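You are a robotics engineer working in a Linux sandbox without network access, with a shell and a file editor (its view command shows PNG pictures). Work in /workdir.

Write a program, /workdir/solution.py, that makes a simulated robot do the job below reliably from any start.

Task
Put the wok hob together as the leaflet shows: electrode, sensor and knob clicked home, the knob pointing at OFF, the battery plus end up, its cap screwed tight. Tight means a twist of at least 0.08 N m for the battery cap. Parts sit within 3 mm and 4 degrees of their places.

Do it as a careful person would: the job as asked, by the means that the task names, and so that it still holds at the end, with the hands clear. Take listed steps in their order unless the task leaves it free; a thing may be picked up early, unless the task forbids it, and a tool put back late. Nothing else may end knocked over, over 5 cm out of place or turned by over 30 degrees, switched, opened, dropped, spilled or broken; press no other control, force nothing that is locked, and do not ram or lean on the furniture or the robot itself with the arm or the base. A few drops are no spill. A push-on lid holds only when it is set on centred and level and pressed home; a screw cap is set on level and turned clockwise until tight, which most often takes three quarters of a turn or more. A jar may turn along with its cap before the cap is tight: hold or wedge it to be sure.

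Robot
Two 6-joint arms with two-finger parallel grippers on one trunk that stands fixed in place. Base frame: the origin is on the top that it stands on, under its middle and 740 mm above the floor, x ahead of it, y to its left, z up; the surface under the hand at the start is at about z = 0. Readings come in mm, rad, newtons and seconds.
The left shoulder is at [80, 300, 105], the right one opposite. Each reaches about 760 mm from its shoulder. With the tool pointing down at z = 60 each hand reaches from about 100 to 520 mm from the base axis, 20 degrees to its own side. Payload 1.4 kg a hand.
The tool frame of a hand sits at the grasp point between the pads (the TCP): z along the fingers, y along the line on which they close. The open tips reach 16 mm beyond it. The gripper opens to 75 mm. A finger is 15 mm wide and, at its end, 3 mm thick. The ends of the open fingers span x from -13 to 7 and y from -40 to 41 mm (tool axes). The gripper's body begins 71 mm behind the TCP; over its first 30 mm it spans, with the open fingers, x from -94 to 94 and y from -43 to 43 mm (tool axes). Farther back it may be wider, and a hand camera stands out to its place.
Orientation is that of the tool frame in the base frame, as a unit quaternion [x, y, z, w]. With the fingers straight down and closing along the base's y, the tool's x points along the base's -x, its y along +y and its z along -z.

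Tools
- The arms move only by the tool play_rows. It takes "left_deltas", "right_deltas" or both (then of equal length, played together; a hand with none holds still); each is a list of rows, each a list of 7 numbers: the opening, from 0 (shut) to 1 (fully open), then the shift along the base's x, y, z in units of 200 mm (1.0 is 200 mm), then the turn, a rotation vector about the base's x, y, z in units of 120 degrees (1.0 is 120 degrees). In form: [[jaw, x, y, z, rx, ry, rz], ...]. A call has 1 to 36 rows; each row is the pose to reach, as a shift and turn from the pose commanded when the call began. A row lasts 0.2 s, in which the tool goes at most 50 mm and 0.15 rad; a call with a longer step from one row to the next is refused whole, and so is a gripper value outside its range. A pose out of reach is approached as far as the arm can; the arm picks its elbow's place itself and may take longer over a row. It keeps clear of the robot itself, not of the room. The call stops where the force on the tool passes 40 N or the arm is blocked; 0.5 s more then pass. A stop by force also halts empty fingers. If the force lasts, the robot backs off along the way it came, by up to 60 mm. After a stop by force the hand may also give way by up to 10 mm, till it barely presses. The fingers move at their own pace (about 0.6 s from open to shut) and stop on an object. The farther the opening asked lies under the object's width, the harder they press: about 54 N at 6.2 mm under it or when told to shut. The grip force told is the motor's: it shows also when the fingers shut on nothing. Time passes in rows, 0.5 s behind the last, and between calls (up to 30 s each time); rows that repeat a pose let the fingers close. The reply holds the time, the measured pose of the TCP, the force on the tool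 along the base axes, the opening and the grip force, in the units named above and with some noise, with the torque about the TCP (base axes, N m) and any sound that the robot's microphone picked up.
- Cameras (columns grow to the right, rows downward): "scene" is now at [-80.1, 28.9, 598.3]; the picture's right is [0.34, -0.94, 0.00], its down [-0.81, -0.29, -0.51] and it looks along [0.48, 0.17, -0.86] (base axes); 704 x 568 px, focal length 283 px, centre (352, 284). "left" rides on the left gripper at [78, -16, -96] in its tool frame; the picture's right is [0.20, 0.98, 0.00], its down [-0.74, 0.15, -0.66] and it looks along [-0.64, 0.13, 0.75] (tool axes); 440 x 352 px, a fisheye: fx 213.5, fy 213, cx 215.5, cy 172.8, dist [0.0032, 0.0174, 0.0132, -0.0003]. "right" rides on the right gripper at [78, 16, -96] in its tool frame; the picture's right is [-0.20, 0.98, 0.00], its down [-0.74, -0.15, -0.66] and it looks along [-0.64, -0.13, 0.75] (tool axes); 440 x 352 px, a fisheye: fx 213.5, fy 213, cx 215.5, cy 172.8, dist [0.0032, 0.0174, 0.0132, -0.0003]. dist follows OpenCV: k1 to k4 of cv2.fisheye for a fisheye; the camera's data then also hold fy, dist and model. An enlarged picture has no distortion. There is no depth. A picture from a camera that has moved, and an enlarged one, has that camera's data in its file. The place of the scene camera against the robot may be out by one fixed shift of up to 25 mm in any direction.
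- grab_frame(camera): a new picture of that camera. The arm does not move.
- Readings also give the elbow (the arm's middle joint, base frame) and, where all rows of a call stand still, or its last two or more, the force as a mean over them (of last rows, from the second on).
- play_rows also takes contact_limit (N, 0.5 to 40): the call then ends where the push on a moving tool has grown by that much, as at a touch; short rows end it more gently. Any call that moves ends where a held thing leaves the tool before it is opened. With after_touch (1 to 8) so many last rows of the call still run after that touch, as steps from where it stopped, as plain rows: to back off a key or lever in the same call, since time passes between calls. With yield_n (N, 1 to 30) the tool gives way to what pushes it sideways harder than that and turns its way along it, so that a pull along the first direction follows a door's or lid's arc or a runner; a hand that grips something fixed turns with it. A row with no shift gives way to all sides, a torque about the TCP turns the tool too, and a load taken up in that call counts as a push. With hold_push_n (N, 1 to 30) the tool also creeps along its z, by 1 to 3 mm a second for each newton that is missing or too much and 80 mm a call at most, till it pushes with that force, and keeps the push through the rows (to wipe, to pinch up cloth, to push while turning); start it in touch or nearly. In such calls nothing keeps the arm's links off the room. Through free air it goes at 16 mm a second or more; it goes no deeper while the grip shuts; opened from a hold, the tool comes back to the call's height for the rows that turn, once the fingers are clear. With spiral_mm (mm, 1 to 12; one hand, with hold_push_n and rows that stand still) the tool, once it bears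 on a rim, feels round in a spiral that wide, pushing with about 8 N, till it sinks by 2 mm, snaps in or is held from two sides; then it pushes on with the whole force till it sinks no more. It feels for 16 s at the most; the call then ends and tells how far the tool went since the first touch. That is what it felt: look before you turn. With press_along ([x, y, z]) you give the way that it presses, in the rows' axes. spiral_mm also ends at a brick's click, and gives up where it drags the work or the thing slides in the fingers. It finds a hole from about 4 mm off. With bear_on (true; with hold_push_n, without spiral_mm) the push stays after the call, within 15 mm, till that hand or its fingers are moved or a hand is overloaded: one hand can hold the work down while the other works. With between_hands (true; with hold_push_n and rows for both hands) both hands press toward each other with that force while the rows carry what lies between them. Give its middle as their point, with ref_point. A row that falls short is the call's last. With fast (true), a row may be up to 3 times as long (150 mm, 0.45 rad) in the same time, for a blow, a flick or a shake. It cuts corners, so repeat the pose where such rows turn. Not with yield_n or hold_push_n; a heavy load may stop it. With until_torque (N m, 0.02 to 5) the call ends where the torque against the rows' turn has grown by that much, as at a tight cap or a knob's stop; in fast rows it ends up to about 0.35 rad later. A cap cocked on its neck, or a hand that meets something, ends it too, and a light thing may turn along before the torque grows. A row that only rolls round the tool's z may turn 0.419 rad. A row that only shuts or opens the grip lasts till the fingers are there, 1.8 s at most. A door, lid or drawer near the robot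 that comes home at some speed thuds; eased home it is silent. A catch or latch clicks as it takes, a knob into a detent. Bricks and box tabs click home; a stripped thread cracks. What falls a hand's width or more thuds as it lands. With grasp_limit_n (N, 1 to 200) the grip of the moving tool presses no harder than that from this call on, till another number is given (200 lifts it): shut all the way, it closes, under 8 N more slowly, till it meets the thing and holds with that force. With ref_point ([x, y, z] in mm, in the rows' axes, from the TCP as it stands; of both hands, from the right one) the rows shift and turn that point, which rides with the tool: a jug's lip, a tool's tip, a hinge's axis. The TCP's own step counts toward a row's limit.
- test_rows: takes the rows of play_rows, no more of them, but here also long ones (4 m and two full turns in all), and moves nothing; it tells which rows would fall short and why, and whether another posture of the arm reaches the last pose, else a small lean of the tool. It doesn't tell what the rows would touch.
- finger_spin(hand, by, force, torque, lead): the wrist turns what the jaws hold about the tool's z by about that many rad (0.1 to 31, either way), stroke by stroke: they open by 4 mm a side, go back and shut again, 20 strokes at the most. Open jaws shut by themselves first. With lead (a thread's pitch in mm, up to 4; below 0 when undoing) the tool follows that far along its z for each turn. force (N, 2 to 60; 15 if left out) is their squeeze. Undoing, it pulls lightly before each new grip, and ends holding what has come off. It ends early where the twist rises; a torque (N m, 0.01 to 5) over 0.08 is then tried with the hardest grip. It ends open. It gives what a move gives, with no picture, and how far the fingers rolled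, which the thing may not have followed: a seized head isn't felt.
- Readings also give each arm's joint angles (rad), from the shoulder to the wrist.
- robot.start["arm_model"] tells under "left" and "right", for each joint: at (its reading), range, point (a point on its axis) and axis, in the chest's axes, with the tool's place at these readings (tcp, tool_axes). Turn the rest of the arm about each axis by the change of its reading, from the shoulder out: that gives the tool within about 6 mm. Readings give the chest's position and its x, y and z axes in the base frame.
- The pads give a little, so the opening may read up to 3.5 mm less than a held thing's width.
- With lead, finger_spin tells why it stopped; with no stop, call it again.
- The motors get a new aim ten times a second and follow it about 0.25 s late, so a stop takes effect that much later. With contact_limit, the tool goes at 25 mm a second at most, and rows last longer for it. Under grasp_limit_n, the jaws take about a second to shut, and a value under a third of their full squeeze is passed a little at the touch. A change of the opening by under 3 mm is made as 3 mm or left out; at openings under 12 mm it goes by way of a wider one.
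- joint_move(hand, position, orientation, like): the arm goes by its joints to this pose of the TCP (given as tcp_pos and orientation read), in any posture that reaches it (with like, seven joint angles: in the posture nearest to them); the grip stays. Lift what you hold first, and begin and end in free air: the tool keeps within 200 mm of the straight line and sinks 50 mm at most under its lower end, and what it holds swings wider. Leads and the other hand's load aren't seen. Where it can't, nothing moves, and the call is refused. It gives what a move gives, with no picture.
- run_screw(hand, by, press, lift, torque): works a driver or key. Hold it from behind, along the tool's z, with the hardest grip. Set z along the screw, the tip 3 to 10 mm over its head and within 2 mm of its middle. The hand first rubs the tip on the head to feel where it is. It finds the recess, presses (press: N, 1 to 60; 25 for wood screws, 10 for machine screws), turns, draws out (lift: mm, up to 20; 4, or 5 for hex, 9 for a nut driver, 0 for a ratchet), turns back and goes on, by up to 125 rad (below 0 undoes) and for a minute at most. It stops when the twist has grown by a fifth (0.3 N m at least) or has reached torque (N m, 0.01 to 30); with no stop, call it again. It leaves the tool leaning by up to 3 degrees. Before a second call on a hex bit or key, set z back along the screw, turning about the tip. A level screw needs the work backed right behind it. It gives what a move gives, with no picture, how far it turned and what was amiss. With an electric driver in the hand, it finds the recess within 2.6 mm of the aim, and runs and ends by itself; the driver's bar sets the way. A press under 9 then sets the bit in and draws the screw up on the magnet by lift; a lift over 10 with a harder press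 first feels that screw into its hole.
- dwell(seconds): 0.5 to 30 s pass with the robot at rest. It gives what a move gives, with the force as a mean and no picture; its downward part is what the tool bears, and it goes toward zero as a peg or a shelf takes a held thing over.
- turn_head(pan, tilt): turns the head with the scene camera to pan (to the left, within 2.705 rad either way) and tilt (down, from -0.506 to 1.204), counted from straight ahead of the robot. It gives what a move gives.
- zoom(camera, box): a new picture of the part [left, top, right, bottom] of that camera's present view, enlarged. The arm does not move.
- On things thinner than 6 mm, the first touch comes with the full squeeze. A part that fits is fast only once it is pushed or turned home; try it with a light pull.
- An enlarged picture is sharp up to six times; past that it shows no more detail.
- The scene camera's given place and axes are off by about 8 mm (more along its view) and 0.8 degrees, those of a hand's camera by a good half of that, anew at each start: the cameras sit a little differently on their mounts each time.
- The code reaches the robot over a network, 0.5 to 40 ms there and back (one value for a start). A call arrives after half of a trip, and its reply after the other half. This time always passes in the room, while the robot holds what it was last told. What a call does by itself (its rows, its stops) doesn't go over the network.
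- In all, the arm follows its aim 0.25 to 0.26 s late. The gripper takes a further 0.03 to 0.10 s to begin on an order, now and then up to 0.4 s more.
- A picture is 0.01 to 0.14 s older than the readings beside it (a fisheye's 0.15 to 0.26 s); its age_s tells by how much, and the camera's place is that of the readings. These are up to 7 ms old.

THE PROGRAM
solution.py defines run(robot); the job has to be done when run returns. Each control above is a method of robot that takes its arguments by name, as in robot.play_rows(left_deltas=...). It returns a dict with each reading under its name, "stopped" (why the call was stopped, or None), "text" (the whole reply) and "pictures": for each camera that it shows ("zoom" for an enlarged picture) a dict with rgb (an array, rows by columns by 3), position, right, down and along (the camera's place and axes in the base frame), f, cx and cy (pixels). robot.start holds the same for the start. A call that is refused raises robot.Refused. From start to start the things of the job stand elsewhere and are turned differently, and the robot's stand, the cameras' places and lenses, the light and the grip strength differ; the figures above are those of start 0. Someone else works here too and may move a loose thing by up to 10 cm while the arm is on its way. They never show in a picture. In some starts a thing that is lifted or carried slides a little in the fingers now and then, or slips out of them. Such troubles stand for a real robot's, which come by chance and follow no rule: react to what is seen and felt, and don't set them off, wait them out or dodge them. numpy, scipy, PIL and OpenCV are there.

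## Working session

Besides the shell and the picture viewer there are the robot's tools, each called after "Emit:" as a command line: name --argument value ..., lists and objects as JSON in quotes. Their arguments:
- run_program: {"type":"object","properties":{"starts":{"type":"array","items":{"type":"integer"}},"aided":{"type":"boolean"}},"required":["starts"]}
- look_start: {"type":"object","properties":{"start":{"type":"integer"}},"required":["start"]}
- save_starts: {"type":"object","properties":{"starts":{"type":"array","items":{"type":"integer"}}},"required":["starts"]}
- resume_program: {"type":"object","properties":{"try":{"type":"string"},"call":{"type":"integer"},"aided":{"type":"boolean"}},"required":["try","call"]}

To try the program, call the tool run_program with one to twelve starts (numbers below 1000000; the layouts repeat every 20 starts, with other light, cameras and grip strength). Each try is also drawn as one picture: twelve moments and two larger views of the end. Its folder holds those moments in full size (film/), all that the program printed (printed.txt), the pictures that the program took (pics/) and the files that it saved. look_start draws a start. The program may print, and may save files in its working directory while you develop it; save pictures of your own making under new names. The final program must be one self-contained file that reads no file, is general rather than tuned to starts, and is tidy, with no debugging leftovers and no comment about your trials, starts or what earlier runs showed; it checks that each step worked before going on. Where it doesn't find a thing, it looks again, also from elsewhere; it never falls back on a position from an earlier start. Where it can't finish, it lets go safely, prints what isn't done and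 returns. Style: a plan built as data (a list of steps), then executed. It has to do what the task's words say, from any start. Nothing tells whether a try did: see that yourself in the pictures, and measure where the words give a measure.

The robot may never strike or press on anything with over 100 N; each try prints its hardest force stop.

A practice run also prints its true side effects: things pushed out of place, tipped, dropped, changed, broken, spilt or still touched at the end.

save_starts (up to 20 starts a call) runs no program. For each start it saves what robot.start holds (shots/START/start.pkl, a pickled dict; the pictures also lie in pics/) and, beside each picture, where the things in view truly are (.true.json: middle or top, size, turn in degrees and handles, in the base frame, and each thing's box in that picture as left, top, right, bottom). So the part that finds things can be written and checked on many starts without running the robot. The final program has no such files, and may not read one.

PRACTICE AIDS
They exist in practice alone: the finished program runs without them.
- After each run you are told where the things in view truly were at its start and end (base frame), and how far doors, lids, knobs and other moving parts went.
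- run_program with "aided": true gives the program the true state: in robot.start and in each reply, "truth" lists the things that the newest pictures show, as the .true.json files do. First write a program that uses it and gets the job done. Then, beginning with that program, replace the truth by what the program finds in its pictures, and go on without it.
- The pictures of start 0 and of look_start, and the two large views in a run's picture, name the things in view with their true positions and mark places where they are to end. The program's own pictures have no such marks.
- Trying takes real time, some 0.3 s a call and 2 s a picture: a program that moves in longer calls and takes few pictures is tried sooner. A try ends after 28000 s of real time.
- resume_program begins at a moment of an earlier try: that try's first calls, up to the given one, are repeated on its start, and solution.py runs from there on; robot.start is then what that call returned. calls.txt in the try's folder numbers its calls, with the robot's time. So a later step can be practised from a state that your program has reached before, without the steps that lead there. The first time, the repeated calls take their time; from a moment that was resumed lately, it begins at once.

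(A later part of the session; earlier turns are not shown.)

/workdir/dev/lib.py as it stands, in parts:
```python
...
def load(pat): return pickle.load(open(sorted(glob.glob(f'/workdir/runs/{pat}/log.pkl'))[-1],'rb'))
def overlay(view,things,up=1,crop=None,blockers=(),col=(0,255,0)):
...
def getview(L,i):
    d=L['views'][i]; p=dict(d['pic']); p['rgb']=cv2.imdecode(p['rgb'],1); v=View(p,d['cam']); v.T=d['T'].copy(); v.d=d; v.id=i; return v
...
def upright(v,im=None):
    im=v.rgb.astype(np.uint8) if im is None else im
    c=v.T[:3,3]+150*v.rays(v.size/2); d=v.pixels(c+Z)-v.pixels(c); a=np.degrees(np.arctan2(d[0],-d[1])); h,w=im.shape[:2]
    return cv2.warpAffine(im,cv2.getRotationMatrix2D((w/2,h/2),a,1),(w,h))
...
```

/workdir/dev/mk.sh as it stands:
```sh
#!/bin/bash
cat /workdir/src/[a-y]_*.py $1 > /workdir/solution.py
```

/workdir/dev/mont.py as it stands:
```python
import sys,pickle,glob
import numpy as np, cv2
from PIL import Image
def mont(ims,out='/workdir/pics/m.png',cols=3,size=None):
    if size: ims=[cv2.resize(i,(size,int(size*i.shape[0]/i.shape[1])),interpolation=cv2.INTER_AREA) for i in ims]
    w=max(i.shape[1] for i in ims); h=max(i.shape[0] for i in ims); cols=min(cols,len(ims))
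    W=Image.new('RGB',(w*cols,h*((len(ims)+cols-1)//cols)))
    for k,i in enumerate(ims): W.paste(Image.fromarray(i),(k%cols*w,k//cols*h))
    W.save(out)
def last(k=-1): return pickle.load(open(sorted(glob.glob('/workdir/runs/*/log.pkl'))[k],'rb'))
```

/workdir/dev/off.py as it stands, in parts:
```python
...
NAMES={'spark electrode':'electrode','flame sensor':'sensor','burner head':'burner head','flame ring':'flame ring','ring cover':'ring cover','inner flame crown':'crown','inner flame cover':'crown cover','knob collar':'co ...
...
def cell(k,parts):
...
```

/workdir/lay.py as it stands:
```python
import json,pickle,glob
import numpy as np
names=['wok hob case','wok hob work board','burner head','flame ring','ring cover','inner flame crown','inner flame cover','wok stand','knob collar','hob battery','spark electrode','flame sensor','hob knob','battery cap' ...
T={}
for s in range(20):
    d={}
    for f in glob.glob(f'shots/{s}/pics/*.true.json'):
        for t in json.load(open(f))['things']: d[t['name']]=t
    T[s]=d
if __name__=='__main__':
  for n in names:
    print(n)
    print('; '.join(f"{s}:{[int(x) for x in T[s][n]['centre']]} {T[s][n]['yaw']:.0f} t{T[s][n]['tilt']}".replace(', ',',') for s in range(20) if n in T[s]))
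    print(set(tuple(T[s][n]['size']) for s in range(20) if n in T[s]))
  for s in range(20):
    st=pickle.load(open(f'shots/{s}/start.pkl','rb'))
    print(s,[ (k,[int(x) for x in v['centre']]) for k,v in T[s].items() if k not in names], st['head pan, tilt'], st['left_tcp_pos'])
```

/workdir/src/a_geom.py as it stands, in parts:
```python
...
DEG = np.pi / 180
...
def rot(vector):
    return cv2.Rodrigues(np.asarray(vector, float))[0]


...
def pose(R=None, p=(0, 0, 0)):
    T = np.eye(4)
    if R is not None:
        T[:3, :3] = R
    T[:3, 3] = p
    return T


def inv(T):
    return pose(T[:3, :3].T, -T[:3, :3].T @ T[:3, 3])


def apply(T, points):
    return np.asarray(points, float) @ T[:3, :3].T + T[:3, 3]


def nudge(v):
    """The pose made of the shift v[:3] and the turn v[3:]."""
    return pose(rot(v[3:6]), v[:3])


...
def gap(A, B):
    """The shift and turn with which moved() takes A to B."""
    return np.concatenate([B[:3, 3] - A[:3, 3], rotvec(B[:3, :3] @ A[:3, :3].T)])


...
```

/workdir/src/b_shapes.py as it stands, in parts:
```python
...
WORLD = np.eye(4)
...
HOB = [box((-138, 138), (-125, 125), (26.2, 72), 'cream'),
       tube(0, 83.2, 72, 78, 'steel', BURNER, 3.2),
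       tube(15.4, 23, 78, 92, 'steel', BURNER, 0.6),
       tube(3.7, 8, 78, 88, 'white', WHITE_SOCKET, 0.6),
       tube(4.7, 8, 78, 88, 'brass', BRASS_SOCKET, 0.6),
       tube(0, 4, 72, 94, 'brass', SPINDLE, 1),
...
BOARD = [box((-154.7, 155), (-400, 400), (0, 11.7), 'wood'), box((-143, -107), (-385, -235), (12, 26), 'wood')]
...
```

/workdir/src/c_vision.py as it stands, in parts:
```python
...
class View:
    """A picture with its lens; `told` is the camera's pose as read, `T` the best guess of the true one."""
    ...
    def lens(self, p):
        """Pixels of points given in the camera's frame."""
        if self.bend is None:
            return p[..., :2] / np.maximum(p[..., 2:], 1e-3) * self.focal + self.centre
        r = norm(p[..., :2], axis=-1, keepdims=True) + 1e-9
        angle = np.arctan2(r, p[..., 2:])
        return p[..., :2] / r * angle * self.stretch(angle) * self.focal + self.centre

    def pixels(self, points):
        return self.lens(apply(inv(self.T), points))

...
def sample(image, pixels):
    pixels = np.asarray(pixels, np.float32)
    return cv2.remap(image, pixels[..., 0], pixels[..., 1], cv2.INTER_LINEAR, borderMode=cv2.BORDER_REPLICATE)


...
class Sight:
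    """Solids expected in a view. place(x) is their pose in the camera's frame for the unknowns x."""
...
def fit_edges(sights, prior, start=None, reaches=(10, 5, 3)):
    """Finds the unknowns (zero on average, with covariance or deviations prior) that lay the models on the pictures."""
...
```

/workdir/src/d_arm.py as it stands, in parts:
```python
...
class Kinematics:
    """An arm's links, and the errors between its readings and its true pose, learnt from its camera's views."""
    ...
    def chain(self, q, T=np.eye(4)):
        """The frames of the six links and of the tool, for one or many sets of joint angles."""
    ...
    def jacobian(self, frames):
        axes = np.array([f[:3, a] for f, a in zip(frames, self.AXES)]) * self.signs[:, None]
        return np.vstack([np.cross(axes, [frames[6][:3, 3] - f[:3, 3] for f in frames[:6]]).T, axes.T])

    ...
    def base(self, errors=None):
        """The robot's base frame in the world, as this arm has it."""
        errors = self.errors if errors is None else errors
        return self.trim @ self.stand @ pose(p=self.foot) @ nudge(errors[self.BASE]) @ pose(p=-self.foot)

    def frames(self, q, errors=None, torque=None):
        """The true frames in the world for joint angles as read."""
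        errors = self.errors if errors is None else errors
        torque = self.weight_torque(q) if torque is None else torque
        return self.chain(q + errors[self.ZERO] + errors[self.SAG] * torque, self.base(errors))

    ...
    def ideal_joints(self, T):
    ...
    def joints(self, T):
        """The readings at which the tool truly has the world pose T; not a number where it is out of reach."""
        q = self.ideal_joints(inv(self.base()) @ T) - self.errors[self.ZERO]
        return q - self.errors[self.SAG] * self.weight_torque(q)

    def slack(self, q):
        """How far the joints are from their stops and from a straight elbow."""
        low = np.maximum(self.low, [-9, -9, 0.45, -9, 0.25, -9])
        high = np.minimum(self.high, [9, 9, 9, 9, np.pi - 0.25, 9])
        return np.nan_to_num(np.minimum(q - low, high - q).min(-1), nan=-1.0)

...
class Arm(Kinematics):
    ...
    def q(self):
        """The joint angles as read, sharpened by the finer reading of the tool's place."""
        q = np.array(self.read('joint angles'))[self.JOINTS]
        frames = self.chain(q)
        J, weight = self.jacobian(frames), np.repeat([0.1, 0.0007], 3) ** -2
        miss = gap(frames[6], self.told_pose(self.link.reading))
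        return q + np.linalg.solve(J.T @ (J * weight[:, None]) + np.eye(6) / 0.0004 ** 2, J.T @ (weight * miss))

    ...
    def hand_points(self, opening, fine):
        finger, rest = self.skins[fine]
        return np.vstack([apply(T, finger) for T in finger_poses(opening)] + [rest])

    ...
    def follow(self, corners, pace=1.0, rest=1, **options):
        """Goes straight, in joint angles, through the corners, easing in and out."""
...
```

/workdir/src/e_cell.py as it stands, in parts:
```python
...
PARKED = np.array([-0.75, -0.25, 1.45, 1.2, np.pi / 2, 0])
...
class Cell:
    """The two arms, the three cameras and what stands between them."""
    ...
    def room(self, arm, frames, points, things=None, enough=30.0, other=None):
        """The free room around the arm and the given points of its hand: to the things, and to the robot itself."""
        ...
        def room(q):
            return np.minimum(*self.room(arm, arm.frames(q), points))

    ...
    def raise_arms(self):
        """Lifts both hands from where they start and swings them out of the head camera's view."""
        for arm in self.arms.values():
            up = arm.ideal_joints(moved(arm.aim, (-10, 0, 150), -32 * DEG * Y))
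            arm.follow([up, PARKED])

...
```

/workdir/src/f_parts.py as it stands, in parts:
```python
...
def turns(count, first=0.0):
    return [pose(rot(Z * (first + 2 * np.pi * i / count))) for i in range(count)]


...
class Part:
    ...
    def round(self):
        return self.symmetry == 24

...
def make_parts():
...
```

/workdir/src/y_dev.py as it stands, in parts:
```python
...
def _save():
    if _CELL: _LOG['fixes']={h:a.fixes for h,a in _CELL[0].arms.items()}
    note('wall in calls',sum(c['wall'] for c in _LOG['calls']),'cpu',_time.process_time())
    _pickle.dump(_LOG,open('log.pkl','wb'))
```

View /workdir/runs/009_start7/film.png

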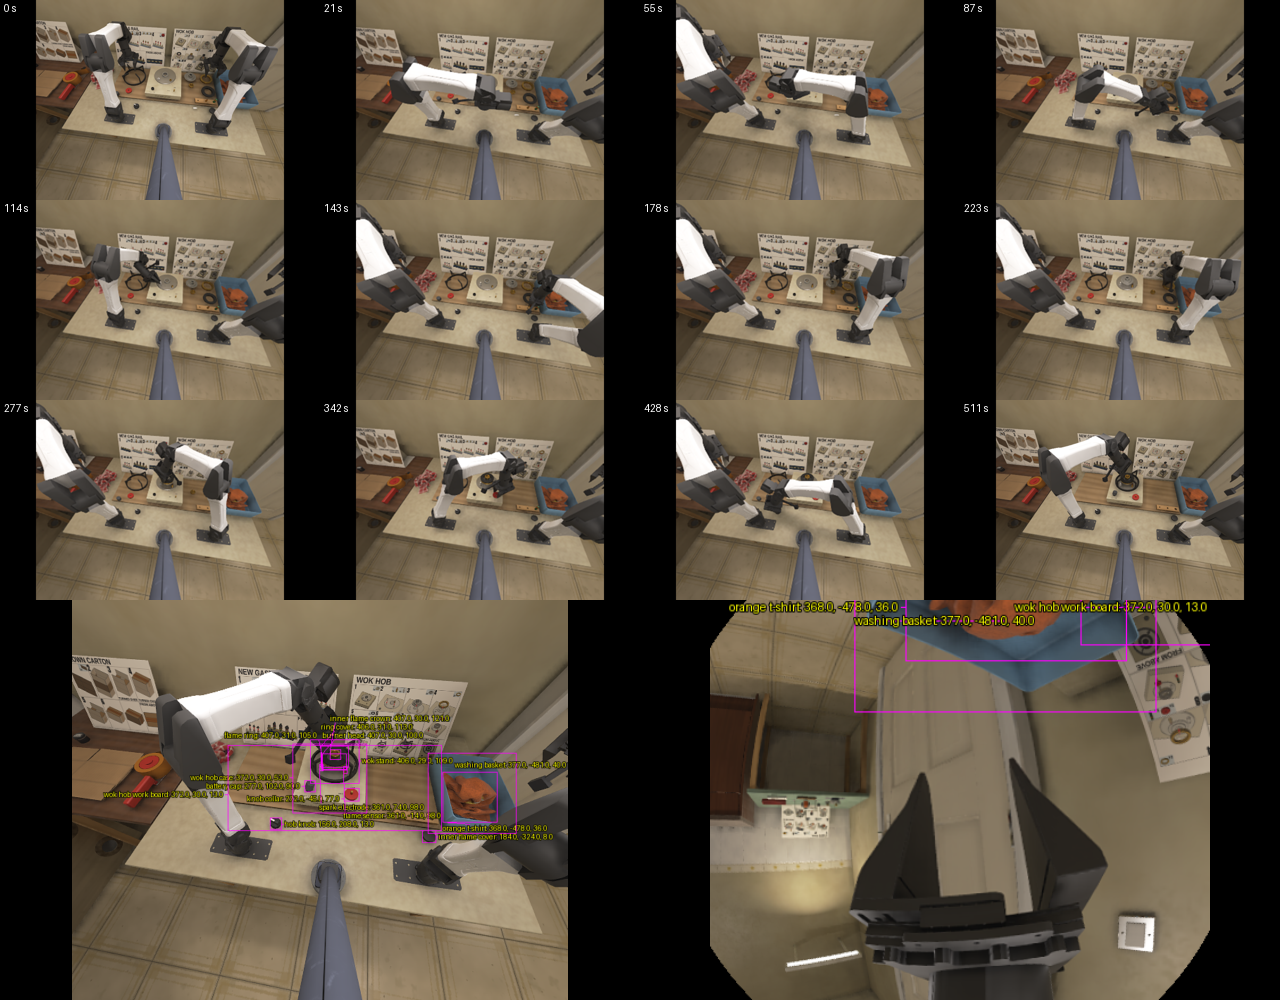

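```bash
cd /workdir/runs/009_start3; grep "cost\|PUT\|TROUBLE\| > \|wall\|  F \|  h \|lifted\|grip" notes.txt | python3 -c "
import sys,re
buf=[]
for l in sys.stdin:
    l=l.split('] ',1)[1].strip(); n=re.findall(r'-?\d+\.?\d*',l)
    if l.startswith('h '): buf.append('%.0f:%.1f(%.1f,%.1f)'%tuple(map(float,n[:4]))); continue
    if l.startswith('F '): buf.append('F%s:%s'%(n[0],n[3])); continue
    if buf: print('   ',' '.join(buf)); buf=[]
    if l.startswith('grip'): print('  ',l,end=' ')
    else: print(l[:200])
"; grep "knob" notes.txt | cut -c1-200 | head -4
```

```text
electrode cost 5.63 [('L', -45, 12.4, 1.2, '')]
electrode cost 5.62 [('L', -45, 12.4, 1.2, '')]
   grip 11.20 57.80 [1.0, -0.8, 0.4] lifted 11.00 [-0.9, 0.8, -1.7] [ 1.93 -3.53  9.62 -1.04 -0.47  0.06]
    10:11.5(0.4,0.8) 9:9.9(0.0,0.6) 8:9.7(-0.6,0.3) 6:9.9(-0.6,-0.1) 4:9.2(-0.6,0.0) 2:8.9(-0.4,0.4) F4:2.82 F8:-0.02 F12:-1.4
> play_rows None ['heard: snap']
    F16:-2.97 F20:-3.77 F24:-5.72 F28:-9.57
PUT electrode [ 0.68  0.05  1.25  0.27 -1.51  0.05] true (array([-11.,  44.,  97.]), -142.0, 0, [79.0, 114.0])
sensor cost 12.22 [('L', 105, 13, 0.9, [-118.0, 13.0, 78.0]), ('R', 68, 13, 1.2, '')]
   grip 11.50 57.70 [-0.5, 0.0, -0.5] lifted 11.50 [-0.4, 0.8, -1.2] [ 0.01 -1.25  4.6  -0.36 -0.1  -0.04]
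    2:0.6(-0.1,-1.4) 0:0.2(-0.7,-0.8) -2:-0.4(-0.9,-0.3) -3:-0.4(-0.6,0.1) -4:-0.5(-0.5,0.1) -7:-0.7(-0.8,-0.2)
PUT sensor [ 2.9  -0.74 -3.26 -5.86 -6.12 -1.34] true (array([-107.,   -3.,   78.]), -135.0, 90, [69.0, 88.0])
sensor cost 4.48 [('R', 60, 13, 1.2, '')]
sensor cost 4.79 [('R', 68, 13, 1.2, '')]
   grip 11.50 57.60 [-1.5, -2.0, -0.9] lifted 11.50 [-2.4, -2.6, -1.5] [-1.15 -0.99 -3.2  -0.18  0.06  0.13]
    10:10.1(-1.0,1.0) 9:9.8(-0.8,0.6) 8:9.8(-0.3,-0.1) 6:9.3(0.2,-0.1) 4:9.2(0.3,-0.1) 2:8.8(0.8,-0.3) F4:1.27 F8:-0.52 F12:-1.35 F16:-3.82 F20:-5.91 F24:-12.45 F28:-13.42
> play_rows None ['heard: snap']
PUT sensor [-0.1   1.02  1.96  3.06  0.29  0.79] true (array([-11., -44.,  98.]), -32.0, 0, [79.0, 116.0])
burner head cost 1.40 [('L', 30, 32, 0.8, '')]
   grip 31.00 58.70 [2.9, -2.0, 2.3] lifted 31.00 [-2.8, 3.0, -2.8] [ 3.4  -2.59 10.35 -1.19 -1.23  0.  ]
    16:15.4(0.1,-0.4) 14:15.6(-0.3,0.1) 12:12.9(-0.2,0.4) 11:11.7(0.3,0.1) 10:8.9(1.0,-0.7) 7:8.3(0.2,-0.6) 4:6.3(0.2,-0.4) 2:2.4(0.1,-0.2) -0:2.1(0.4,0.3) -3:2.0(0.2,-0.3) -6:1.8(0.2,-0.4)
PUT burner head [-0.24  0.03  2.    0.12 -0.22  0.13] true (array([ 36.,   0., 100.]), -70.0, 0, [80.0, 120.0])
flame ring cost 11.66 [('R', 15, 13.8, 1.3, [-235.0, -25.0, 0.0]), ('L', 7, 13.8, 2.2, '')]
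   grip 13.00 57.70 [-1.0, -0.4, 0.5] lifted 13.00 [-0.2, -0.4, -3.4] [ 4.02  0.13  9.64  0.34 -1.86 -0.01]
    2:1.1(-1.0,1.8) 0:1.4(-0.5,1.2) -2:1.4(-0.1,0.5) -3:0.9(-0.0,-0.1) -4:0.7(-0.8,-2.7) -7:0.3(-0.5,-2.6)
PUT flame ring [0.46 2.41 1.53 0.06 0.24 0.  ] true (array([-233.,  -23.,    7.]), -1.0, 0, [0.0, 14.0])
flame ring cost 3.81 [('L', 7, 13.8, 2.2, '')]
   grip 13.00 58.50 [-0.6, -0.3, 1.5] lifted 13.00 [-0.6, -0.7, -2.8] [ 0.46 -3.17  5.6  -1.01 -0.22  0.01]
    6:8.5(-0.1,0.1) 5:7.2(-1.2,-0.4) 4:4.6(0.2,-0.1) 2:3.4(0.3,-0.1) 0:2.5(-0.6,0.8) -2:1.2(-0.3,0.2) -4:1.2(-0.6,-0.2) -7:0.6(-0.2,0.2)
PUT flame ring [-0.48  0.86  1.3   0.04  0.1  -0.05] true (array([ 35.,   1., 105.]), 71.0, 0, [98.0, 112.0])
ring cover cost 1.78 [('L', 30, 20.8, 1.1, '')]
   grip 20.50 57.90 [0.9, -0.9, 1.3] lifted 20.50 [-2.0, 4.0, -3.4] [ 2.35 -6.45 12.67 -2.23 -1.22 -0.16]
    8:10.8(-0.2,-0.0) 7:10.2(-0.7,-0.1) 6:9.0(-0.5,0.1) 4:6.5(-0.3,-0.4) 2:4.5(-0.2,0.6) 0:2.7(0.1,-0.1) -2:1.1(0.0,-0.2) -5:0.9(-0.3,-0.1) -8:0.7(-0.4,-0.2)
PUT ring cover [0.66 1.41 1.08 0.05 0.14 0.06] true (array([ 36.,   1., 113.]), -49.0, 0, [106.0, 120.0])
crown cost 1.73 [('R', 38, 38, 0.7, '')]
   grip 37.00 57.80 [0.3, 1.0, -0.4] lifted 37.00 [0.7, -0.1, -2.2] [ 2.34  2.6   5.65  0.28 -0.45 -0.04]
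    12:11.0(0.3,0.1) 10:10.8(-0.0,0.1) 8:12.1(-0.5,0.8) 7:10.9(0.2,0.4) 6:10.6(-0.3,-0.1) 3:5.7(0.3,0.4) 0:1.7(-1.0,1.0) -2:2.1(-0.5,-0.3) -4:1.9(-0.5,-0.3)
PUT crown [ 0.23  0.45  1.99  0.02  0.06 -0.09] true (array([ 35.,   1., 121.]), 92.0, 0, [110.0, 132.0])
crown cover cost 1.57 [('L', 23, 42, 1.2, '')]
   grip 41.00 58.10 [-0.1, -0.3, 0.4] lifted 41.00 [-0.7, 0.0, -1.5] [ 1.26 -2.91  5.92 -0.76 -0.57 -0.1 ]
    8:10.5(-0.4,0.0) 7:9.8(-0.4,-1.2) 6:9.1(0.4,0.2) 4:6.4(0.0,-0.1) 2:5.9(0.2,-0.1) 0:2.3(0.1,0.3) -2:1.3(-0.4,-0.1) -5:1.4(-0.2,0.3)
PUT crown cover [ 0.45  1.06  2.14 -0.03 -0.1   0.07] true (array([ 36.,   1., 133.]), 95.0, 0, [125.0, 141.0])
collar cost 2.44 [('L', 7, 47.4, 1.8, '')]
   grip 46.00 58.40 [0.3, -1.3, -0.8] lifted 46.00 [0.1, 0.2, -0.9] [ 1.93 -1.51  1.32  0.13 -0.22 -0.26]
    24:23.0(0.4,-0.7) 22:22.1(0.9,-0.7) 20:21.6(0.6,-0.1) 19:20.9(-0.2,-0.0) 18:19.6(0.3,0.4) 15:17.1(0.3,0.5) 12:13.7(-0.1,-0.2) 10:11.3(0.0,-0.1) 8:9.4(-0.1,-0.0) 5:6.8(-0.2,-0.2) 2:3.7(-0.1,-0.0) 0:0.9(-0.3,-0.2) -2:0.7(-0.3,-0.2) -5:0.6(0.1,0.1) -8:0.4(-0.1,0.0)
PUT collar [-0.13 -0.34  0.7  -0.4  -0.28 -0.17] true (array([-100.,  -76.,   77.]), -34.0, 0, [72.0, 81.0])
battery cost 1.58 [('L', 30, 14, 0.9, '')]
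   grip 12.50 58.40 [0.0, 0.2, -0.9] lifted 12.50 [-0.2, 1.1, -0.6] [ 0.85 -1.18  0.88 -0.14 -0.01  0.06]
    40:41.9(-0.3,-0.5) 39:41.4(-0.2,-0.5) 38:39.0(0.7,-0.2) 36:37.1(0.3,0.2) 34:35.2(0.3,0.1) 32:33.5(0.3,-0.1) 30:29.6(0.2,-0.2) 27:28.4(-0.2,-0.5) 24:26.3(-0.3,-0.1) 22:24.1(-0.3,-0.4) 20:21.9(0.2,-0.2) 17:20.1(-0.1,0.3) 14:15.8(0.3,0.0) 12:14.2(-0.0,0.1) 10:11.9(-0.5,0.4) 7:9.1(0.0,-0.0) 4:6.8(0.4,-0.3) 2:3.9(0.1,0.3) -0:3.7(-0.1,0.3) -3:3.6(-0.2,0.3)
PUT battery [-7.92  1.16  3.06  1.07 10.43 -0.15] true (array([-100.,   75.,   67.]), -74.0, 0, [42.0, 93.0])
knob cost 2.45 [('L', 23, 38, 1.4, '')]
knob cost 2.45 [('L', 23, 38, 1.4, '')]
knob cost 2.45 [('L', 23, 38, 1.4, '')]
battery cap cost 0.94 [('L', 15, 30, 0.6, '')]
   grip 28.80 57.60 [-0.1, 0.3, 0.9] lifted 28.80 [-0.3, -1.6, -1.6] [ 0.7   0.63  3.31  0.34 -0.34 -0.03]
    12:12.4(-0.2,0.3) 11:11.7(0.1,-0.2) 10:11.7(0.2,0.2) 8:11.4(0.1,0.0) 6:11.4(0.1,-0.2) 4:11.2(0.0,0.0)
PUT battery cap [ -0.36   0.38   7.93   4.7  -12.43   0.17] true (array([-104.,   74.,   92.]), 160.0, 17, [74.0, 110.0])
wok stand cost 1.46 [('L', 30, 6.3, 0.7, '')]
   grip 6.80 58.00 [0.0, -0.6, 2.1] lifted 6.80 [-2.0, -0.4, -5.9] [14.84  2.43 16.1   0.87 -4.38  0.32]
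    8:11.2(-1.5,1.1) 6:11.2(-1.7,1.0) 4:11.2(-1.6,0.8)
PUT wok stand [ 2.26 -1.85 11.63 -0.09  0.02 -0.21] true (array([ 37.,  -2., 109.]), -90.0, 0, [72.0, 146.0])
wall in calls 879.20 cpu 44.52
[16s c17 v13] measure knob [12] [0.75] [218] x [ 0.4   0.29 -0.04] [0.05 0.04 1.29] sd [0.3  0.24 0.45] cam [ 0.01  0.   -0.01] hob [0.9]
[794s c567 v146] knob cost 2.45 [('L', 23, 38, 1.4, '')]
[797s c569 v147] measure knob [146] [0.49] [451] x [-0.14 -0.93 -0.03] [-0.16 -0.68 -0.88] sd [1.16 0.7  0.47] cam [ 0.19  0.1  -0.17] hob [1.]
[801s c571 v148] measure knob [147] [0.71] [218] x [ 0.4   0.27 -0.04] [0.05 0.02 1.42] sd [0.3  0.24 0.45] cam [ 0.01  0.   -0.02] hob [0.91]
```

```bash
cd /workdir/dev; cat >> lib.py <<'E'
_P={}
def parts():
    if not _P: _P.update({p.name:p for p in make_parts()})
    return _P
def show(L,ids,size=400,cols=4,gamma=.7,over=True,up=True):
    ims=[]
    for i in ids:
        v=getview(L,i); th=[]
        if 'fit' in v.d and over: v.T=v.d['fitT']; th=[(parts()[v.d['fit'][0]].solids,v.d['fit'][1]),(HOB,WORLD)]
        im=overlay(v,th); im=(255*(im/255)**gamma).astype(np.uint8)
        if v.camera!='scene' and up and v.bend is None: im=upright(v,im)
        if v.camera=='scene': im=im[:,68:636]
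        im=cv2.resize(im,(size,size*im.shape[0]//im.shape[1]),interpolation=cv2.INTER_AREA); cv2.putText(im,str(i),(2,14),0,.5,(255,255,0)); ims.append(im)
    mont(ims,cols=cols)
E
cat > sh.py <<'E'
from lib import *
import sys
show(load(sys.argv[1]),eval(sys.argv[2]),*map(eval,sys.argv[3:]))
E
grep -A28 "battery cap cost" ../runs/009_start3/notes.txt | grep "measure\|true" | cut -c1-200; python3 sh.py 009_start3 'range(153,161)'
```

```text
[818s c581 v153] measure battery cap [152] [0.65] [215] x [-0.48 -0.32  0.38] [ 1.98 -1.86 -0.05] sd [1.32 1.42 0.79] cam [ 0.16 -0.62  0.44] hob [0.]
[818s c581 v153] true (array([-122.,  371.,   25.]), -126.0, 0, [12.0, 37.0]) [-122.48  370.62   25.23]
[825s c588 v155] measure battery cap [153, 154] [0.82 0.8 ] [142, 25] x [ 0.29  1.03 -1.08] [-1.93  2.11  0.01] sd [0.71 0.87 0.86] cam [ 0.15 -0.47 -1.15] hob [0. 0.]
[825s c588 v155] true (array([-123.,  371.,   51.]), -125.0, 1, [38.0, 64.0]) [-123.06  370.88   50.84] 0.77
[833s c592 v157] measure battery cap [155, 156] [0.77 0.5 ] [122, 62] x [0.07 0.41 0.48] [-0.07  0.13  0.  ] sd [0.15 0.08 0.19] cam [ 0.14  0.49 -0.45] hob [0.75 0.9 ]
[833s c592 v157] true (array([-100.,   75.,  108.]), 161.0, 1, [95.0, 121.0]) [-99.21  74.76 108.67] 0.84
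[850s c602 v159] measure battery cap [157, 158] [0.81 0.66] [145, 62] x [-1.14 -0.27  0.06] [0.22 0.02 0.  ] sd [0.18 0.08 0.21] cam [-0.5  -0.25 -0.5 ] hob [0.92 0.9 ]
[850s c602 v159] true (array([-101.,   75.,   95.]), 161.0, 1, [83.0, 108.0]) [-101.3    74.73   95.71] 0.53
[856s c607 v161] measure battery cap [159, 160] [0.47 0.62] [219, 106] x [-1.73 -0.37 -3.71] [  4.64 -11.98   0.03] sd [0.28 0.16 0.34] cam [ 0.6  -0.04  0.07] hob [0.62 0.96]
[856s c607 v161] PUT battery cap [ -0.36   0.38   7.93   4.7  -12.43   0.17] true (array([-104.,   74.,   92.]), 160.0, 17, [74.0, 110.0])
[860s c609 v162] measure wok stand [161] [0.79] [659] x [ 0.3   0.34 -0.  ] [0.11 0.   0.01] sd [1.27 0.25 0.75] cam [-0.34 -0.5  -1.1 ] hob [1.]
[860s c609 v162] true (array([ 50., 234.,  49.]), -2.0, 0, [12.0, 86.0]) [ 50.11 234.14  49.  ]
```

View /workdir/pics/m.png

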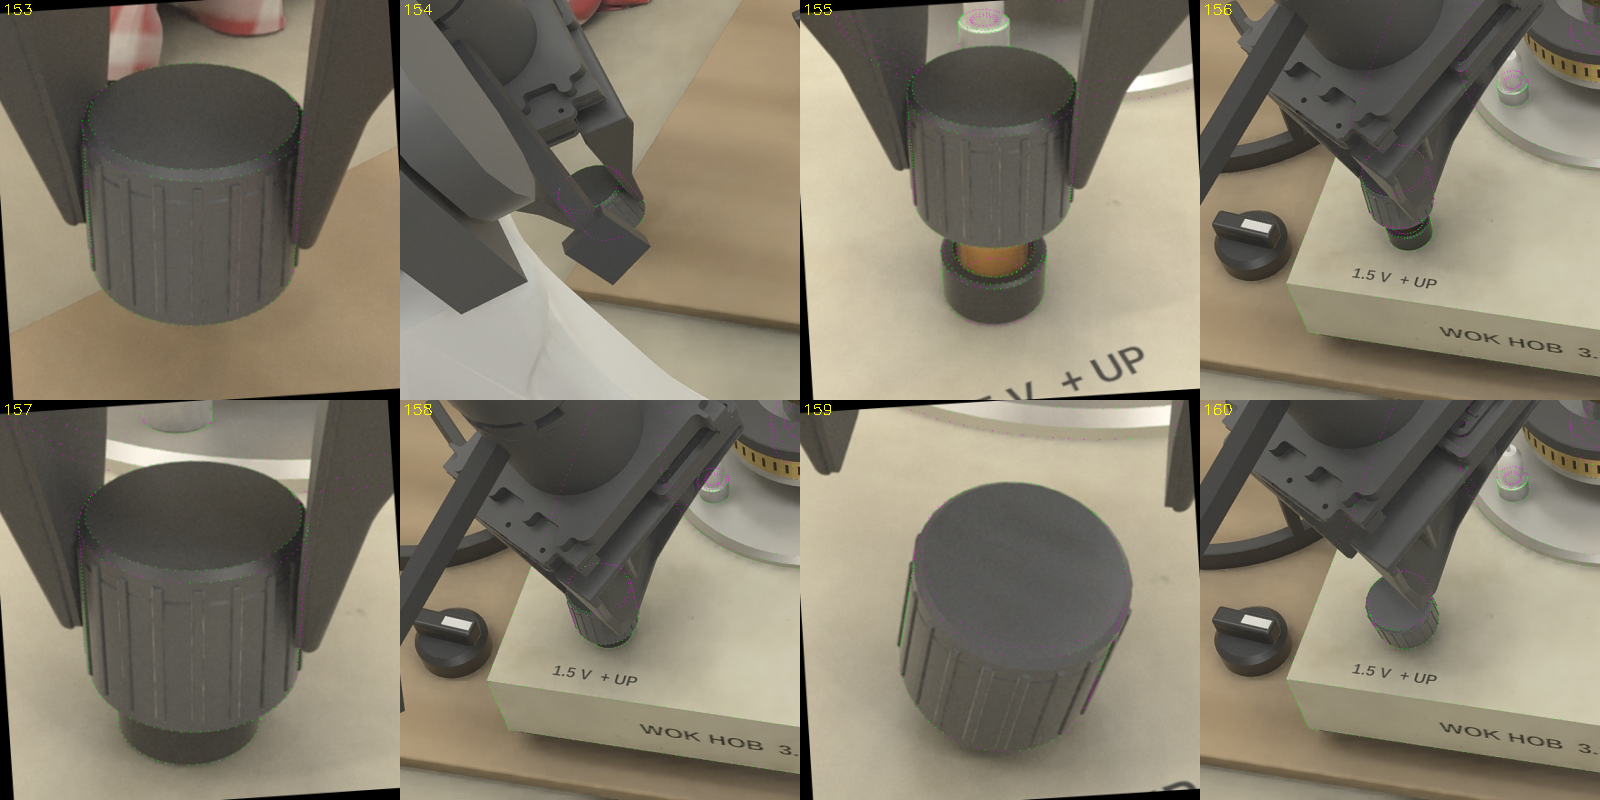

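```bash
cd /workdir/dev; cat > t6.py <<'E'
from lib import *
from scipy.optimize import nnls
A=[];B=[]
for run in ('009_start3','009_start7'):
    L=load(run); print([n for n in L['notes'] if 'errors' in n])
    for h in ('left','right'):
        k=Kinematics(h,L['start']); prev=None
        for i,c in enumerate(L['calls']):
            r=c['r']
            if c['name']!='play_rows' or h+'_deltas' not in c['kw']: continue
            F=np.array(r[h+'_force']); q=np.array(r[h+'_joint angles'])[k.JOINTS]
            if 6<F[2]<29:
                J=k.jacobian(k.chain(q)); tau=J.T@np.r_[F/1000,r[h+'_ft_torque']]; p=np.array(r[h+'_tcp_pos'])
                if prev is not None and prev[0]==i-1:
                    print(run,h,i,F,tau,p-prev[2],r['text'].count('snap'))
                    if F[2]<22: A.append(-J[:3]*(tau-prev[1])); B.append(p-prev[2])
                prev=i,tau,p
A=np.vstack(A);B=np.hstack(B); c,res=nnls(A,B); print(c/DEG,res/len(B)**.5,B.std())
c,res=nnls(np.c_[A[:,:3].sum(1),A[:,3:].sum(1)],B); print(c/DEG*10,res/len(B)**.5)
E
python3 t6.py; python3 ../lay.py | grep -i "cap" | head -30
```

```text
['[42s c40 v29] errors [  3.34 -17.82  -3.12] [-0.12 -0.55 -0.89  0.44 -0.1  -0.14  2.63  0.77 -3.95  0.04  0.05  0.02  0.31  0.41  0.21] [ 0.57 -1.6   7.36] [-0.33 -0.49  0.66]', '[69s c62 v43] errors [-13.62 -16.7   -1.91] [-0.3  -0.35 -0.95 -0.47 -0.36  0.04  0.97 -1.12  2.02  0.04  0.03  0.03  0.28  0.34  0.26] [ 1.77  1.96 -5.83] [ 0.36 -0.22  0.28]']
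009_start3 left 102 [-0.3  2.2 11.2] [-0.61 -2.9  -1.85  0.59  1.69  0.04] [ 0.   0.4 -1.3] 0
009_start3 left 103 [ 0.1 -1.1 16.7] [ 0.25 -4.27 -3.68  0.3   2.4  -0.11] [-0.3 -0.2 -1.7] 1
009_start3 left 104 [ 0.7 -1.7 20.6] [ 0.35 -5.23 -4.68  0.29  2.95 -0.2 ] [-0.4 -0.5 -0.9] 0
009_start3 left 105 [ 0.   1.3 25. ] [-0.46 -6.4  -4.93  0.78  3.6  -0.03] [-0.8  0.7 -1.9] 0
009_start3 left 106 [-0.7 -0.2 27.4] [ 0.06 -6.94 -5.49  0.81  3.9  -0.09] [-0.2  1.  -3.8] 0
009_start3 right 183 [ 0.3 -0.4 11.8] [-0.3  -5.28 -3.98 -1.18 -1.1   0.06] [-0.5  0.1 -1. ] 0
009_start3 right 184 [ 1.1  0.3 16.3] [-0.34 -7.32 -5.77 -1.82 -1.5  -0.03] [-1.3 -1.3 -2.5] 0
009_start3 right 185 [-0.9 -2.7 19.9] [-0.5  -8.96 -6.2  -1.71 -2.03  0.02] [-1.7  0.1 -2.1] 0
009_start3 right 186 [-0.6 -1.9 23.7] [ -0.36 -10.62  -7.57  -2.16  -2.43   0.01] [-1.1 -0.9 -6.5] 0
009_start3 right 187 [ 0.2 -2.5 28.9] [ -0.93 -12.88  -9.31  -2.68  -2.7    0.05] [-0.5 -0.3 -1. ] 0
['[40s c40 v29] errors [36.98  4.61 -1.71] [ 0.15 -1.34  0.52 -0.25  0.53  0.46  1.04 -1.57  0.84  0.04  0.04  0.02  0.22  0.36  0.27] [-0.94  3.05 -3.81] [-0.51 -0.   -0.19]', '[69s c62 v43] errors [43.03  7.83 -1.99] [ 0.06 -0.88  0.5   0.24  0.23  0.13  2.61  2.71 -1.72  0.04  0.04  0.02  0.35  0.73  0.25] [-7.64  0.31 -5.45] [-0.03  0.01 -0.07]']
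009_start7 left 90 [ 0.5 -0.4 12.1] [-0.03 -3.83 -2.85  0.1  -1.89  0.11] [ 0.5  0.3 -0.9] 0
009_start7 left 91 [ 1.3  0.7 16.4] [-0.53 -5.26 -4.01  0.01 -2.44  0.11] [ 0.   0.6 -1.2] 0
009_start7 left 92 [-0.5  0.4 20.3] [-0.   -6.6  -4.56  0.26 -3.06 -0.04] [ 0.  -0.1 -0.8] 0
009_start7 left 93 [-0.6  0.5 24.3] [ 0.05 -7.8  -5.36  0.4  -3.63 -0.06] [-1.4  0.1 -2.2] 0
009_start7 left 94 [-0.4  1.2 27.3] [-0.24 -8.83 -6.08  0.37 -4.11 -0.09] [-0.9 -0.2 -3.5] 0
009_start7 right 133 [-1.1  0.2 10.9] [ 0.37 -4.24 -2.89 -0.14 -0.14  0.04] [-0.1 -0.5 -0.9] 0
009_start7 right 134 [-1.1 -2.5 14. ] [-0.47 -5.44 -3.3   0.25  0.14  0.02] [-0.4  0.6 -1.1] 0
009_start7 right 135 [ 0.   0.4 19.5] [ 0.1  -7.45 -5.4  -0.48 -0.15  0.07] [ 0.  -0.8 -1.5] 1
009_start7 right 136 [-0.4  0.9 22.9] [ 0.35 -8.76 -6.33 -0.55 -0.27  0.11] [-1.2 -0.5 -2.2] 0
009_start7 right 137 [ 1.3 -0.3 26.5] [ -0.49 -10.21  -7.46  -0.77   0.05   0.01] [-0.3 -0.1 -3.2] 0
[0.01 0.11 0.04 0.07 0.08 0.  ] 0.5279567857377263 0.7611922097912686
[0.77 0.49] 0.570226412759896
battery capTraceback (most recent call last):
  File "/workdir/dev/../lay.py", line 16, in <module>
    st=pickle.load(open(f'shots/{s}/start.pkl','rb'))
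                   ~~~~^^^^^^^^^^^^^^^^^^^^^^^^^^^^^
FileNotFoundError: [Errno 2] No such file or directory: 'shots/0/start.pkl'
```

```bash
cd /workdir/dev; cat > t7.py <<'E'
from off import *
from scipy.optimize import least_squares
P=parts(); rows={}
for k in range(20):
    st=pickle.load(open(f'/workdir/shots/{k}/start.pkl','rb')); v=View(st['pictures']['scene'],'scene')
    tr={t['name']:t for t in json.load(open(f'/workdir/shots/{k}/pics/000_scene.true.json'))['things']}
    W=np.array([372,tr['flame ring']['centre'][1]+338,0.]); T0=pose(p=-W)@v.T
    ns=[n for n in NAMES if n in tr and 'box' in tr[n] and n!='wok stand']
    C=np.array([tr[n]['centre'] for n in ns])-W; B=np.array([tr[n]['box'] for n in ns]); B=(B[:,:2]+B[:,2:])/2-.5
    x=least_squares(lambda x:np.r_[(v.lens(apply(inv(T0@nudge(x)),C))-B).ravel(),x/[15,15,15,.015,.015,.015]],np.zeros(6),loss='cauchy').x
    T1=T0@nudge(x); f=fit_edges([Sight(v,HOB+BOARD,lambda x:inv(T1@nudge(x)))],[8,8,8,.01,.01,.01],reaches=(5,3,3)); v.T=T1@nudge(f.x)
    col=lambda pts:np.median(sample(v.rgb,v.pixels(np.array(pts,float).reshape(-1,3))[None])[0],0)
    ref=col([(x,y,72) for x in (-125,-70,-60) for y in (-110,-40,0,30)]); rows.setdefault('ref',[]).append(ref)
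    def add(n,pts): c=np.log((col(pts)+8)/(ref+8)); rows.setdefault(n,[]).append([c[1],c[0]-c[1],c[2]-c[1]])
    add('table',[(-290,y,0) for y in (-100,-150,-200,-250)]); add('table2',[(-190,y,0) for y in (-100,-50,0,50)]); add('board',[(x,-275,12) for x in (-80,0,30,140)]); add('holder',[(-125,y,26) for y in (-280,-340)]); add('plate',[(35,-60,78),(-25,0,78)])
    ring=lambda r,z:np.array([T[:3,0]*r+Z*z for T in turns(12)])
    for n,pts in (('flame ring',ring(41,7)),('ring cover',ring(40,7)),('burner head',ring(41,-2)),('knob collar',ring(14,4)),('spark electrode',ring(1,2)),('flame sensor',ring(1,2)),('hob battery',ring(1,-5)),('battery cap',ring(5,12)),('inner flame crown',ring(15,11)),('inner flame cover',ring(10,7))):
        if n in ns: add(n,pts+tr[n]['centre']-W)
for n,r in rows.items(): r=np.array(r); print(n.ljust(18),len(r),' | '.join(str(np.percentile(r[:,i],[0,15,50,85,100]).round(2)) for i in range(3)))
E
python3 t7.py
```

```text
ref                20 [156.91 187.7  208.6  235.41 254.71] | [153.37 173.03 193.52 224.02 254.89] | [128.57 144.93 158.34 195.53 225.87]
table              20 [-0.45 -0.16 -0.12 -0.08 -0.08] | [-0.01  0.01  0.01  0.03  0.09] | [-0.09 -0.03 -0.01  0.01  0.02]
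table2             20 [-0.2  -0.17 -0.14 -0.11 -0.1 ] | [-0.    0.01  0.02  0.03  0.09] | [-0.11 -0.05 -0.03 -0.01  0.  ]
board              20 [-0.75 -0.62 -0.53 -0.47 -0.41] | [0.11 0.13 0.15 0.18 0.23] | [-0.23 -0.2  -0.15 -0.11 -0.1 ]
holder             20 [-0.41 -0.36 -0.31 -0.26 -0.18] | [0.15 0.17 0.19 0.2  0.25] | [-0.32 -0.28 -0.24 -0.2  -0.19]
plate              20 [-0.38 -0.34 -0.29 -0.24 -0.13] | [-0.02 -0.    0.02  0.03  0.05] | [-0.01  0.    0.04  0.06  0.06]
flame ring         20 [-0.94 -0.83 -0.78 -0.69 -0.55] | [0.16 0.18 0.2  0.22 0.28] | [-0.65 -0.57 -0.54 -0.49 -0.47]
ring cover         20 [-1.46 -1.38 -1.29 -1.24 -1.16] | [-0.04 -0.03 -0.01  0.01  0.08] | [0.03 0.06 0.08 0.12 0.13]
burner head        20 [-0.68 -0.57 -0.47 -0.42 -0.41] | [-0.03 -0.02  0.    0.02  0.07] | [-0.03  0.02  0.05  0.08  0.1 ]
spark electrode    20 [-0.05  0.07  0.15  0.19  0.33] | [-0.04 -0.04 -0.03 -0.01  0.01] | [0.08 0.1  0.12 0.15 0.16]
flame sensor       20 [-1.24 -0.52 -0.07  0.03  0.21] | [-0.04  0.01  0.1   0.19  0.59] | [-0.9  -0.44 -0.35 -0.25 -0.14]
hob battery        17 [-1.16 -1.1  -0.99 -0.87 -0.73] | [-0.51 -0.45 -0.41 -0.35 -0.19] | [-0.44 -0.39 -0.34 -0.3  -0.24]
inner flame crown  20 [-0.71 -0.63 -0.54 -0.37  0.14] | [0.03 0.15 0.17 0.2  0.26] | [-0.52 -0.49 -0.44 -0.4  -0.33]
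inner flame cover  20 [-1.37 -1.21 -1.12 -0.99 -0.91] | [-0.05 -0.03 -0.01  0.01  0.06] | [0.03 0.08 0.11 0.13 0.15]
knob collar        16 [-1.17 -1.12 -1.08 -0.98  0.13] | [-0.03  0.87  0.95  1.    1.03] | [-0.08 -0.04  0.    0.06  0.14]
battery cap        10 [-0.81 -0.72 -0.65 -0.59 -0.32] | [-0.07 -0.06 -0.04 -0.    0.04] | [0.06 0.11 0.14 0.17 0.18]
```

```bash
cd /workdir/dev; cat > t8.py <<'E'
from off import *
c=cell(7,list(parts().values())); a=c.arms['right']; print(a.low,a.high)
c.parts={}; a.stand=pose(p=(-900,0,0))
pts=a.hand_points(50,False)
for z in (20,55):
  for r in (80,100,120,140,160,180):
    K=[(th,ph) for th in np.arange(-45,46,7.5) for ph in range(0,181,15)]
    T=np.array([pose(rot(Z*ph*DEG)@rot(Y*(180-th)*DEG),apply(a.base(),a.foot+(r,0,z))) for th,ph in K]); q=a.joints(T); s=a.slack(q)
    ok=np.flatnonzero(s>-.1); 
    if not len(ok): print(z,r,'none',s.max()); continue
    body=c.room(a,a.frames(q[ok]),pts,other=PARKED)[1]; o=np.argsort(-np.minimum(s[ok]*200,body))[:4]
    print(z,r,[(float(K[ok[i]][0]),K[ok[i]][1],round(float(s[ok[i]]),2),round(body[i])) for i in o],q[ok[o[0]]])
E
python3 t8.py; cd ..; python3 - <<'E'
import json,glob,numpy as np
for k in range(20):
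    tr={t['name']:t for f in glob.glob(f'shots/{k}/pics/*.true.json') for t in json.load(open(f))['things']}
    o=[]
    for n,t in tr.items():
        if 'size' in t and max(t['size'])<60:
            d=min(np.hypot(t['centre'][0]-60,t['centre'][1]-s*300) for s in (1,-1))
            if d<150: o.append(f"{n} {d:.0f}")
    print(k,o,'missing',[n for n in ('hob battery','battery cap','knob collar','hob knob','inner flame cover','flame sensor') if n not in tr])
E
```

```text
[-2.58 -1.54  0.03 -1.54  0.03 -2.06] [3.02 2.06 3.05 1.54 3.11 2.06]
20 80 [(-45.0, 0, 0.28, 9), (-45.0, 15, 0.28, 8), (-45.0, 30, 0.3, 4), (-37.5, 0, 0.33, 0)] [0.   0.37 2.3  1.26 1.57 0.  ]
20 100 [(-45.0, 0, 0.24, 24), (-45.0, 15, 0.25, 18), (-45.0, 30, 0.27, 16), (-37.5, 0, 0.3, 16)] [0.   0.43 2.21 1.29 1.57 0.  ]
20 120 [(-45.0, 0, 0.21, 36), (-37.5, 0, 0.28, 32), (-45.0, 60, 0.32, 32), (-45.0, 45, 0.27, 31)] [0.   0.48 2.11 1.33 1.57 0.  ]
20 140 [(-45.0, 60, 0.3, 49), (-37.5, 60, 0.36, 47), (-45.0, 75, 0.37, 46), (-30.0, 60, 0.42, 45)] [ 0.54  0.41  2.21  1.23  1.92 -0.37]
20 160 [(-45.0, 75, 0.36, 65), (-37.5, 60, 0.35, 64), (-30.0, 60, 0.42, 63), (-37.5, 75, 0.42, 63)] [ 0.63  0.38  2.25  1.17  2.03 -0.52]
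20 180 [(-37.5, 75, 0.42, 83), (-30.0, 75, 0.48, 81), (-30.0, 60, 0.4, 80), (-22.5, 75, 0.53, 78)] [ 0.55  0.3   2.23  1.12  2.   -0.65]
55 80 [(-45.0, 0, 0.13, 4), (-45.0, 15, 0.13, 4), (-37.5, 0, 0.17, 1), (-45.0, 30, 0.15, 1)] [0.   0.27 2.25 1.41 1.57 0.  ]
55 100 [(-45.0, 15, 0.11, 18), (-45.0, 0, 0.1, 18), (-45.0, 30, 0.13, 14), (-37.5, 0, 0.16, 13)] [ 0.16  0.32  2.18  1.43  1.65 -0.07]
55 120 [(-37.5, 60, 0.22, 31), (-30.0, 60, 0.26, 30), (-45.0, 60, 0.17, 28), (-37.5, 0, 0.14, 27)] [ 0.56  0.14  2.28  1.32  1.86 -0.4 ]
55 140 [(-30.0, 60, 0.27, 48), (-22.5, 60, 0.31, 45), (-45.0, 75, 0.22, 43), (-37.5, 60, 0.21, 45)] [ 0.48  0.07  2.25  1.27  1.84 -0.5 ]
55 160 [(-22.5, 60, 0.32, 64), (-15.0, 60, 0.37, 61), (-7.5, 60, 0.42, 58), (-30.0, 75, 0.32, 58)] [ 0.4   0.02  2.23  1.22  1.8  -0.61]
55 180 [(-7.5, 60, 0.43, 76), (-15.0, 60, 0.38, 80), (-22.5, 75, 0.37, 75), (-15.0, 75, 0.41, 72)] [ 0.26 -0.13  2.25  1.1   1.66 -0.78]
0 ['hob battery 122', 'hob knob 119'] missing []
1 ['hob battery 109', 'hob knob 128'] missing []
2 ['inner flame cover 101'] missing []
3 [] missing []
4 ['hob battery 122', 'hob knob 102'] missing []
5 ['hob knob 133'] missing []
6 ['hob battery 109', 'flame sensor 148', 'hob knob 122'] missing []
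7 ['inner flame cover 126', 'hob knob 133'] missing []
8 ['hob battery 119'] missing []
9 ['inner flame cover 117', 'flame sensor 112'] missing []
10 ['inner flame cover 113', 'flame sensor 140'] missing []
11 [] missing ['hob knob']
12 [] missing []
13 ['hob battery 131', 'hob knob 129'] missing []
14 ['hob battery 126', 'hob knob 133'] missing ['battery cap']
15 ['inner flame cover 107', 'flame sensor 144'] missing ['hob battery']
16 ['hob battery 101'] missing ['battery cap']
17 ['spark electrode 130', 'flame sensor 100'] missing ['battery cap']
18 ['inner flame cover 103', 'hob knob 118'] missing []
19 ['inner flame cover 124', 'flame sensor 127', 'battery cap 127'] missing ['hob battery']
```

```bash
cd /workdir/dev; cat > e8.py <<'E'
def run(robot):
    c=Cell(robot)
    try:
        c.raise_arms(); a=c.arms['right']; out=[]
        a.follow([a.ideal_joints(pose(rot(Y*180*DEG),a.foot+(250,0,110)))])
        for z in (25,60):
          for th in (-45,-30,-15,0,15):
            for ph in (-120,-90,-60,-30,0,30,60,90,120):
                if z==60 and ph%60: continue
                Ts=[pose(rot(Z*ph*DEG)@rot(Y*(180-th)*DEG),a.foot+(r,0,z)) for r in range(200,70,-6)]
                q=a.ideal_joints(np.array(Ts)); ok=np.cumprod(a.slack(q)>.02)>0
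                Ts=[T for T,o in zip(Ts,ok) if o]
                if len(Ts)<3: continue
                rows=[[.7,*gap(a.aim,T)/np.repeat([200,120*DEG],3)] for T in Ts]
                r=robot.test_rows(right_deltas=np.array(rows).tolist()); out.append((z,th,ph,Ts,{k:v for k,v in r.items() if k not in('pictures','truth')}))
        _LOG['out']=out
    finally: _save()
E
./mk.sh e8.py
```

```text
(no output)
```

Emit:
run_program --starts '[12]' --aided true

```text
start 12: the program ran to its end; ended at 10 s after 67 calls; force stops 0; side effects: child tee is still touched; picture: runs/010_start12/film.png
truly, at the start (base frame, mm): burner head middle [464.0, 25.0, 32.0], turned -90.0 degrees; flame ring middle [464.0, -108.0, 19.0], turned -90.0 degrees; ring cover middle [336.0, -108.0, 19.0], turned -90.0 degrees; inner flame crown middle [348.0, 1.0, 23.0], turned -94.0 degrees; inner flame cover middle [227.0, 58.0, 20.0], turned 147.0 degrees; wok stand middle [420.0, 485.0, 49.0], turned -90.0 degrees; knob collar middle [382.0, 622.0, 17.0], turned -16.0 degrees; hob battery middle [176.0, -138.0, 25.0], turned -159.0 degrees; spark electrode middle [155.0, -41.0, 6.0], turned -159.0 degrees; flame sensor middle [158.0, -87.0, 7.0], turned 58.0 degrees; hob knob middle [206.0, 446.0, 21.0], turned -94.0 degrees; battery cap middle [172.0, 597.0, 13.0], turned -35.0 degrees; orange t-shirt middle [368.0, -278.0, 36.0], its own corners (two of the hem, then the upper outer ends) [[372.0, -357.0, 5.0], [364.0, -285.0, 5.0], [466.0, -229.0, 5.0], [291.0, -333.0, 5.0]], the middle of its top edge [391.0, -194.0, 9.0], 21% lying open; wok hob case middle [372.0, 230.0, 53.0], turned -90.0 degrees; washing basket middle [377.0, -281.0, 40.0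], turned 0.0 degrees; wok hob work board middle [372.0, 230.0, 13.0], turned -90.0 degrees
truly, at the end (base frame, mm): burner head middle [464.0, 25.0, 32.0], turned -90.0 degrees; flame ring middle [464.0, -108.0, 19.0], turned -90.0 degrees; ring cover middle [336.0, -108.0, 19.0], turned -90.0 degrees; inner flame crown middle [348.0, 1.0, 23.0], turned -94.0 degrees; inner flame cover middle [227.0, 58.0, 20.0], turned 147.0 degrees; wok stand middle [420.0, 485.0, 49.0], turned -90.0 degrees; knob collar middle [382.0, 622.0, 17.0], turned -16.0 degrees; hob battery middle [176.0, -138.0, 25.0], turned -159.0 degrees; spark electrode middle [155.0, -41.0, 6.0], turned -159.0 degrees; flame sensor middle [158.0, -87.0, 7.0], turned 58.0 degrees; hob knob middle [206.0, 446.0, 21.0], turned -94.0 degrees; orange t-shirt middle [367.0, -277.0, 35.0], its own corners (two of the hem, then the upper outer ends) [[372.0, -357.0, 5.0], [364.0, -285.0, 5.0], [466.0, -229.0, 5.0], [291.0, -333.0, 5.0]], the middle of its top edge [391.0, -194.0, 9.0], 21% lying open; washing basket middle [377.0, -281.0, 40.0], turned 0.0 degrees; wok hob case middle [372.0, 230.0, 53.0], turned -90.0 degrees; wok hob work board middle [372.0, 230.0, 13.0], turned -90.0 degrees; checked tea towel middle [405.0, 770.0, 21.0], its own corners [[261.0, 770.0, 1.0], [417.0, 706.0, 1.0], [503.0, 834.0, 1.0], [368.0, 813.0, 4.0]], 22% lying open
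```

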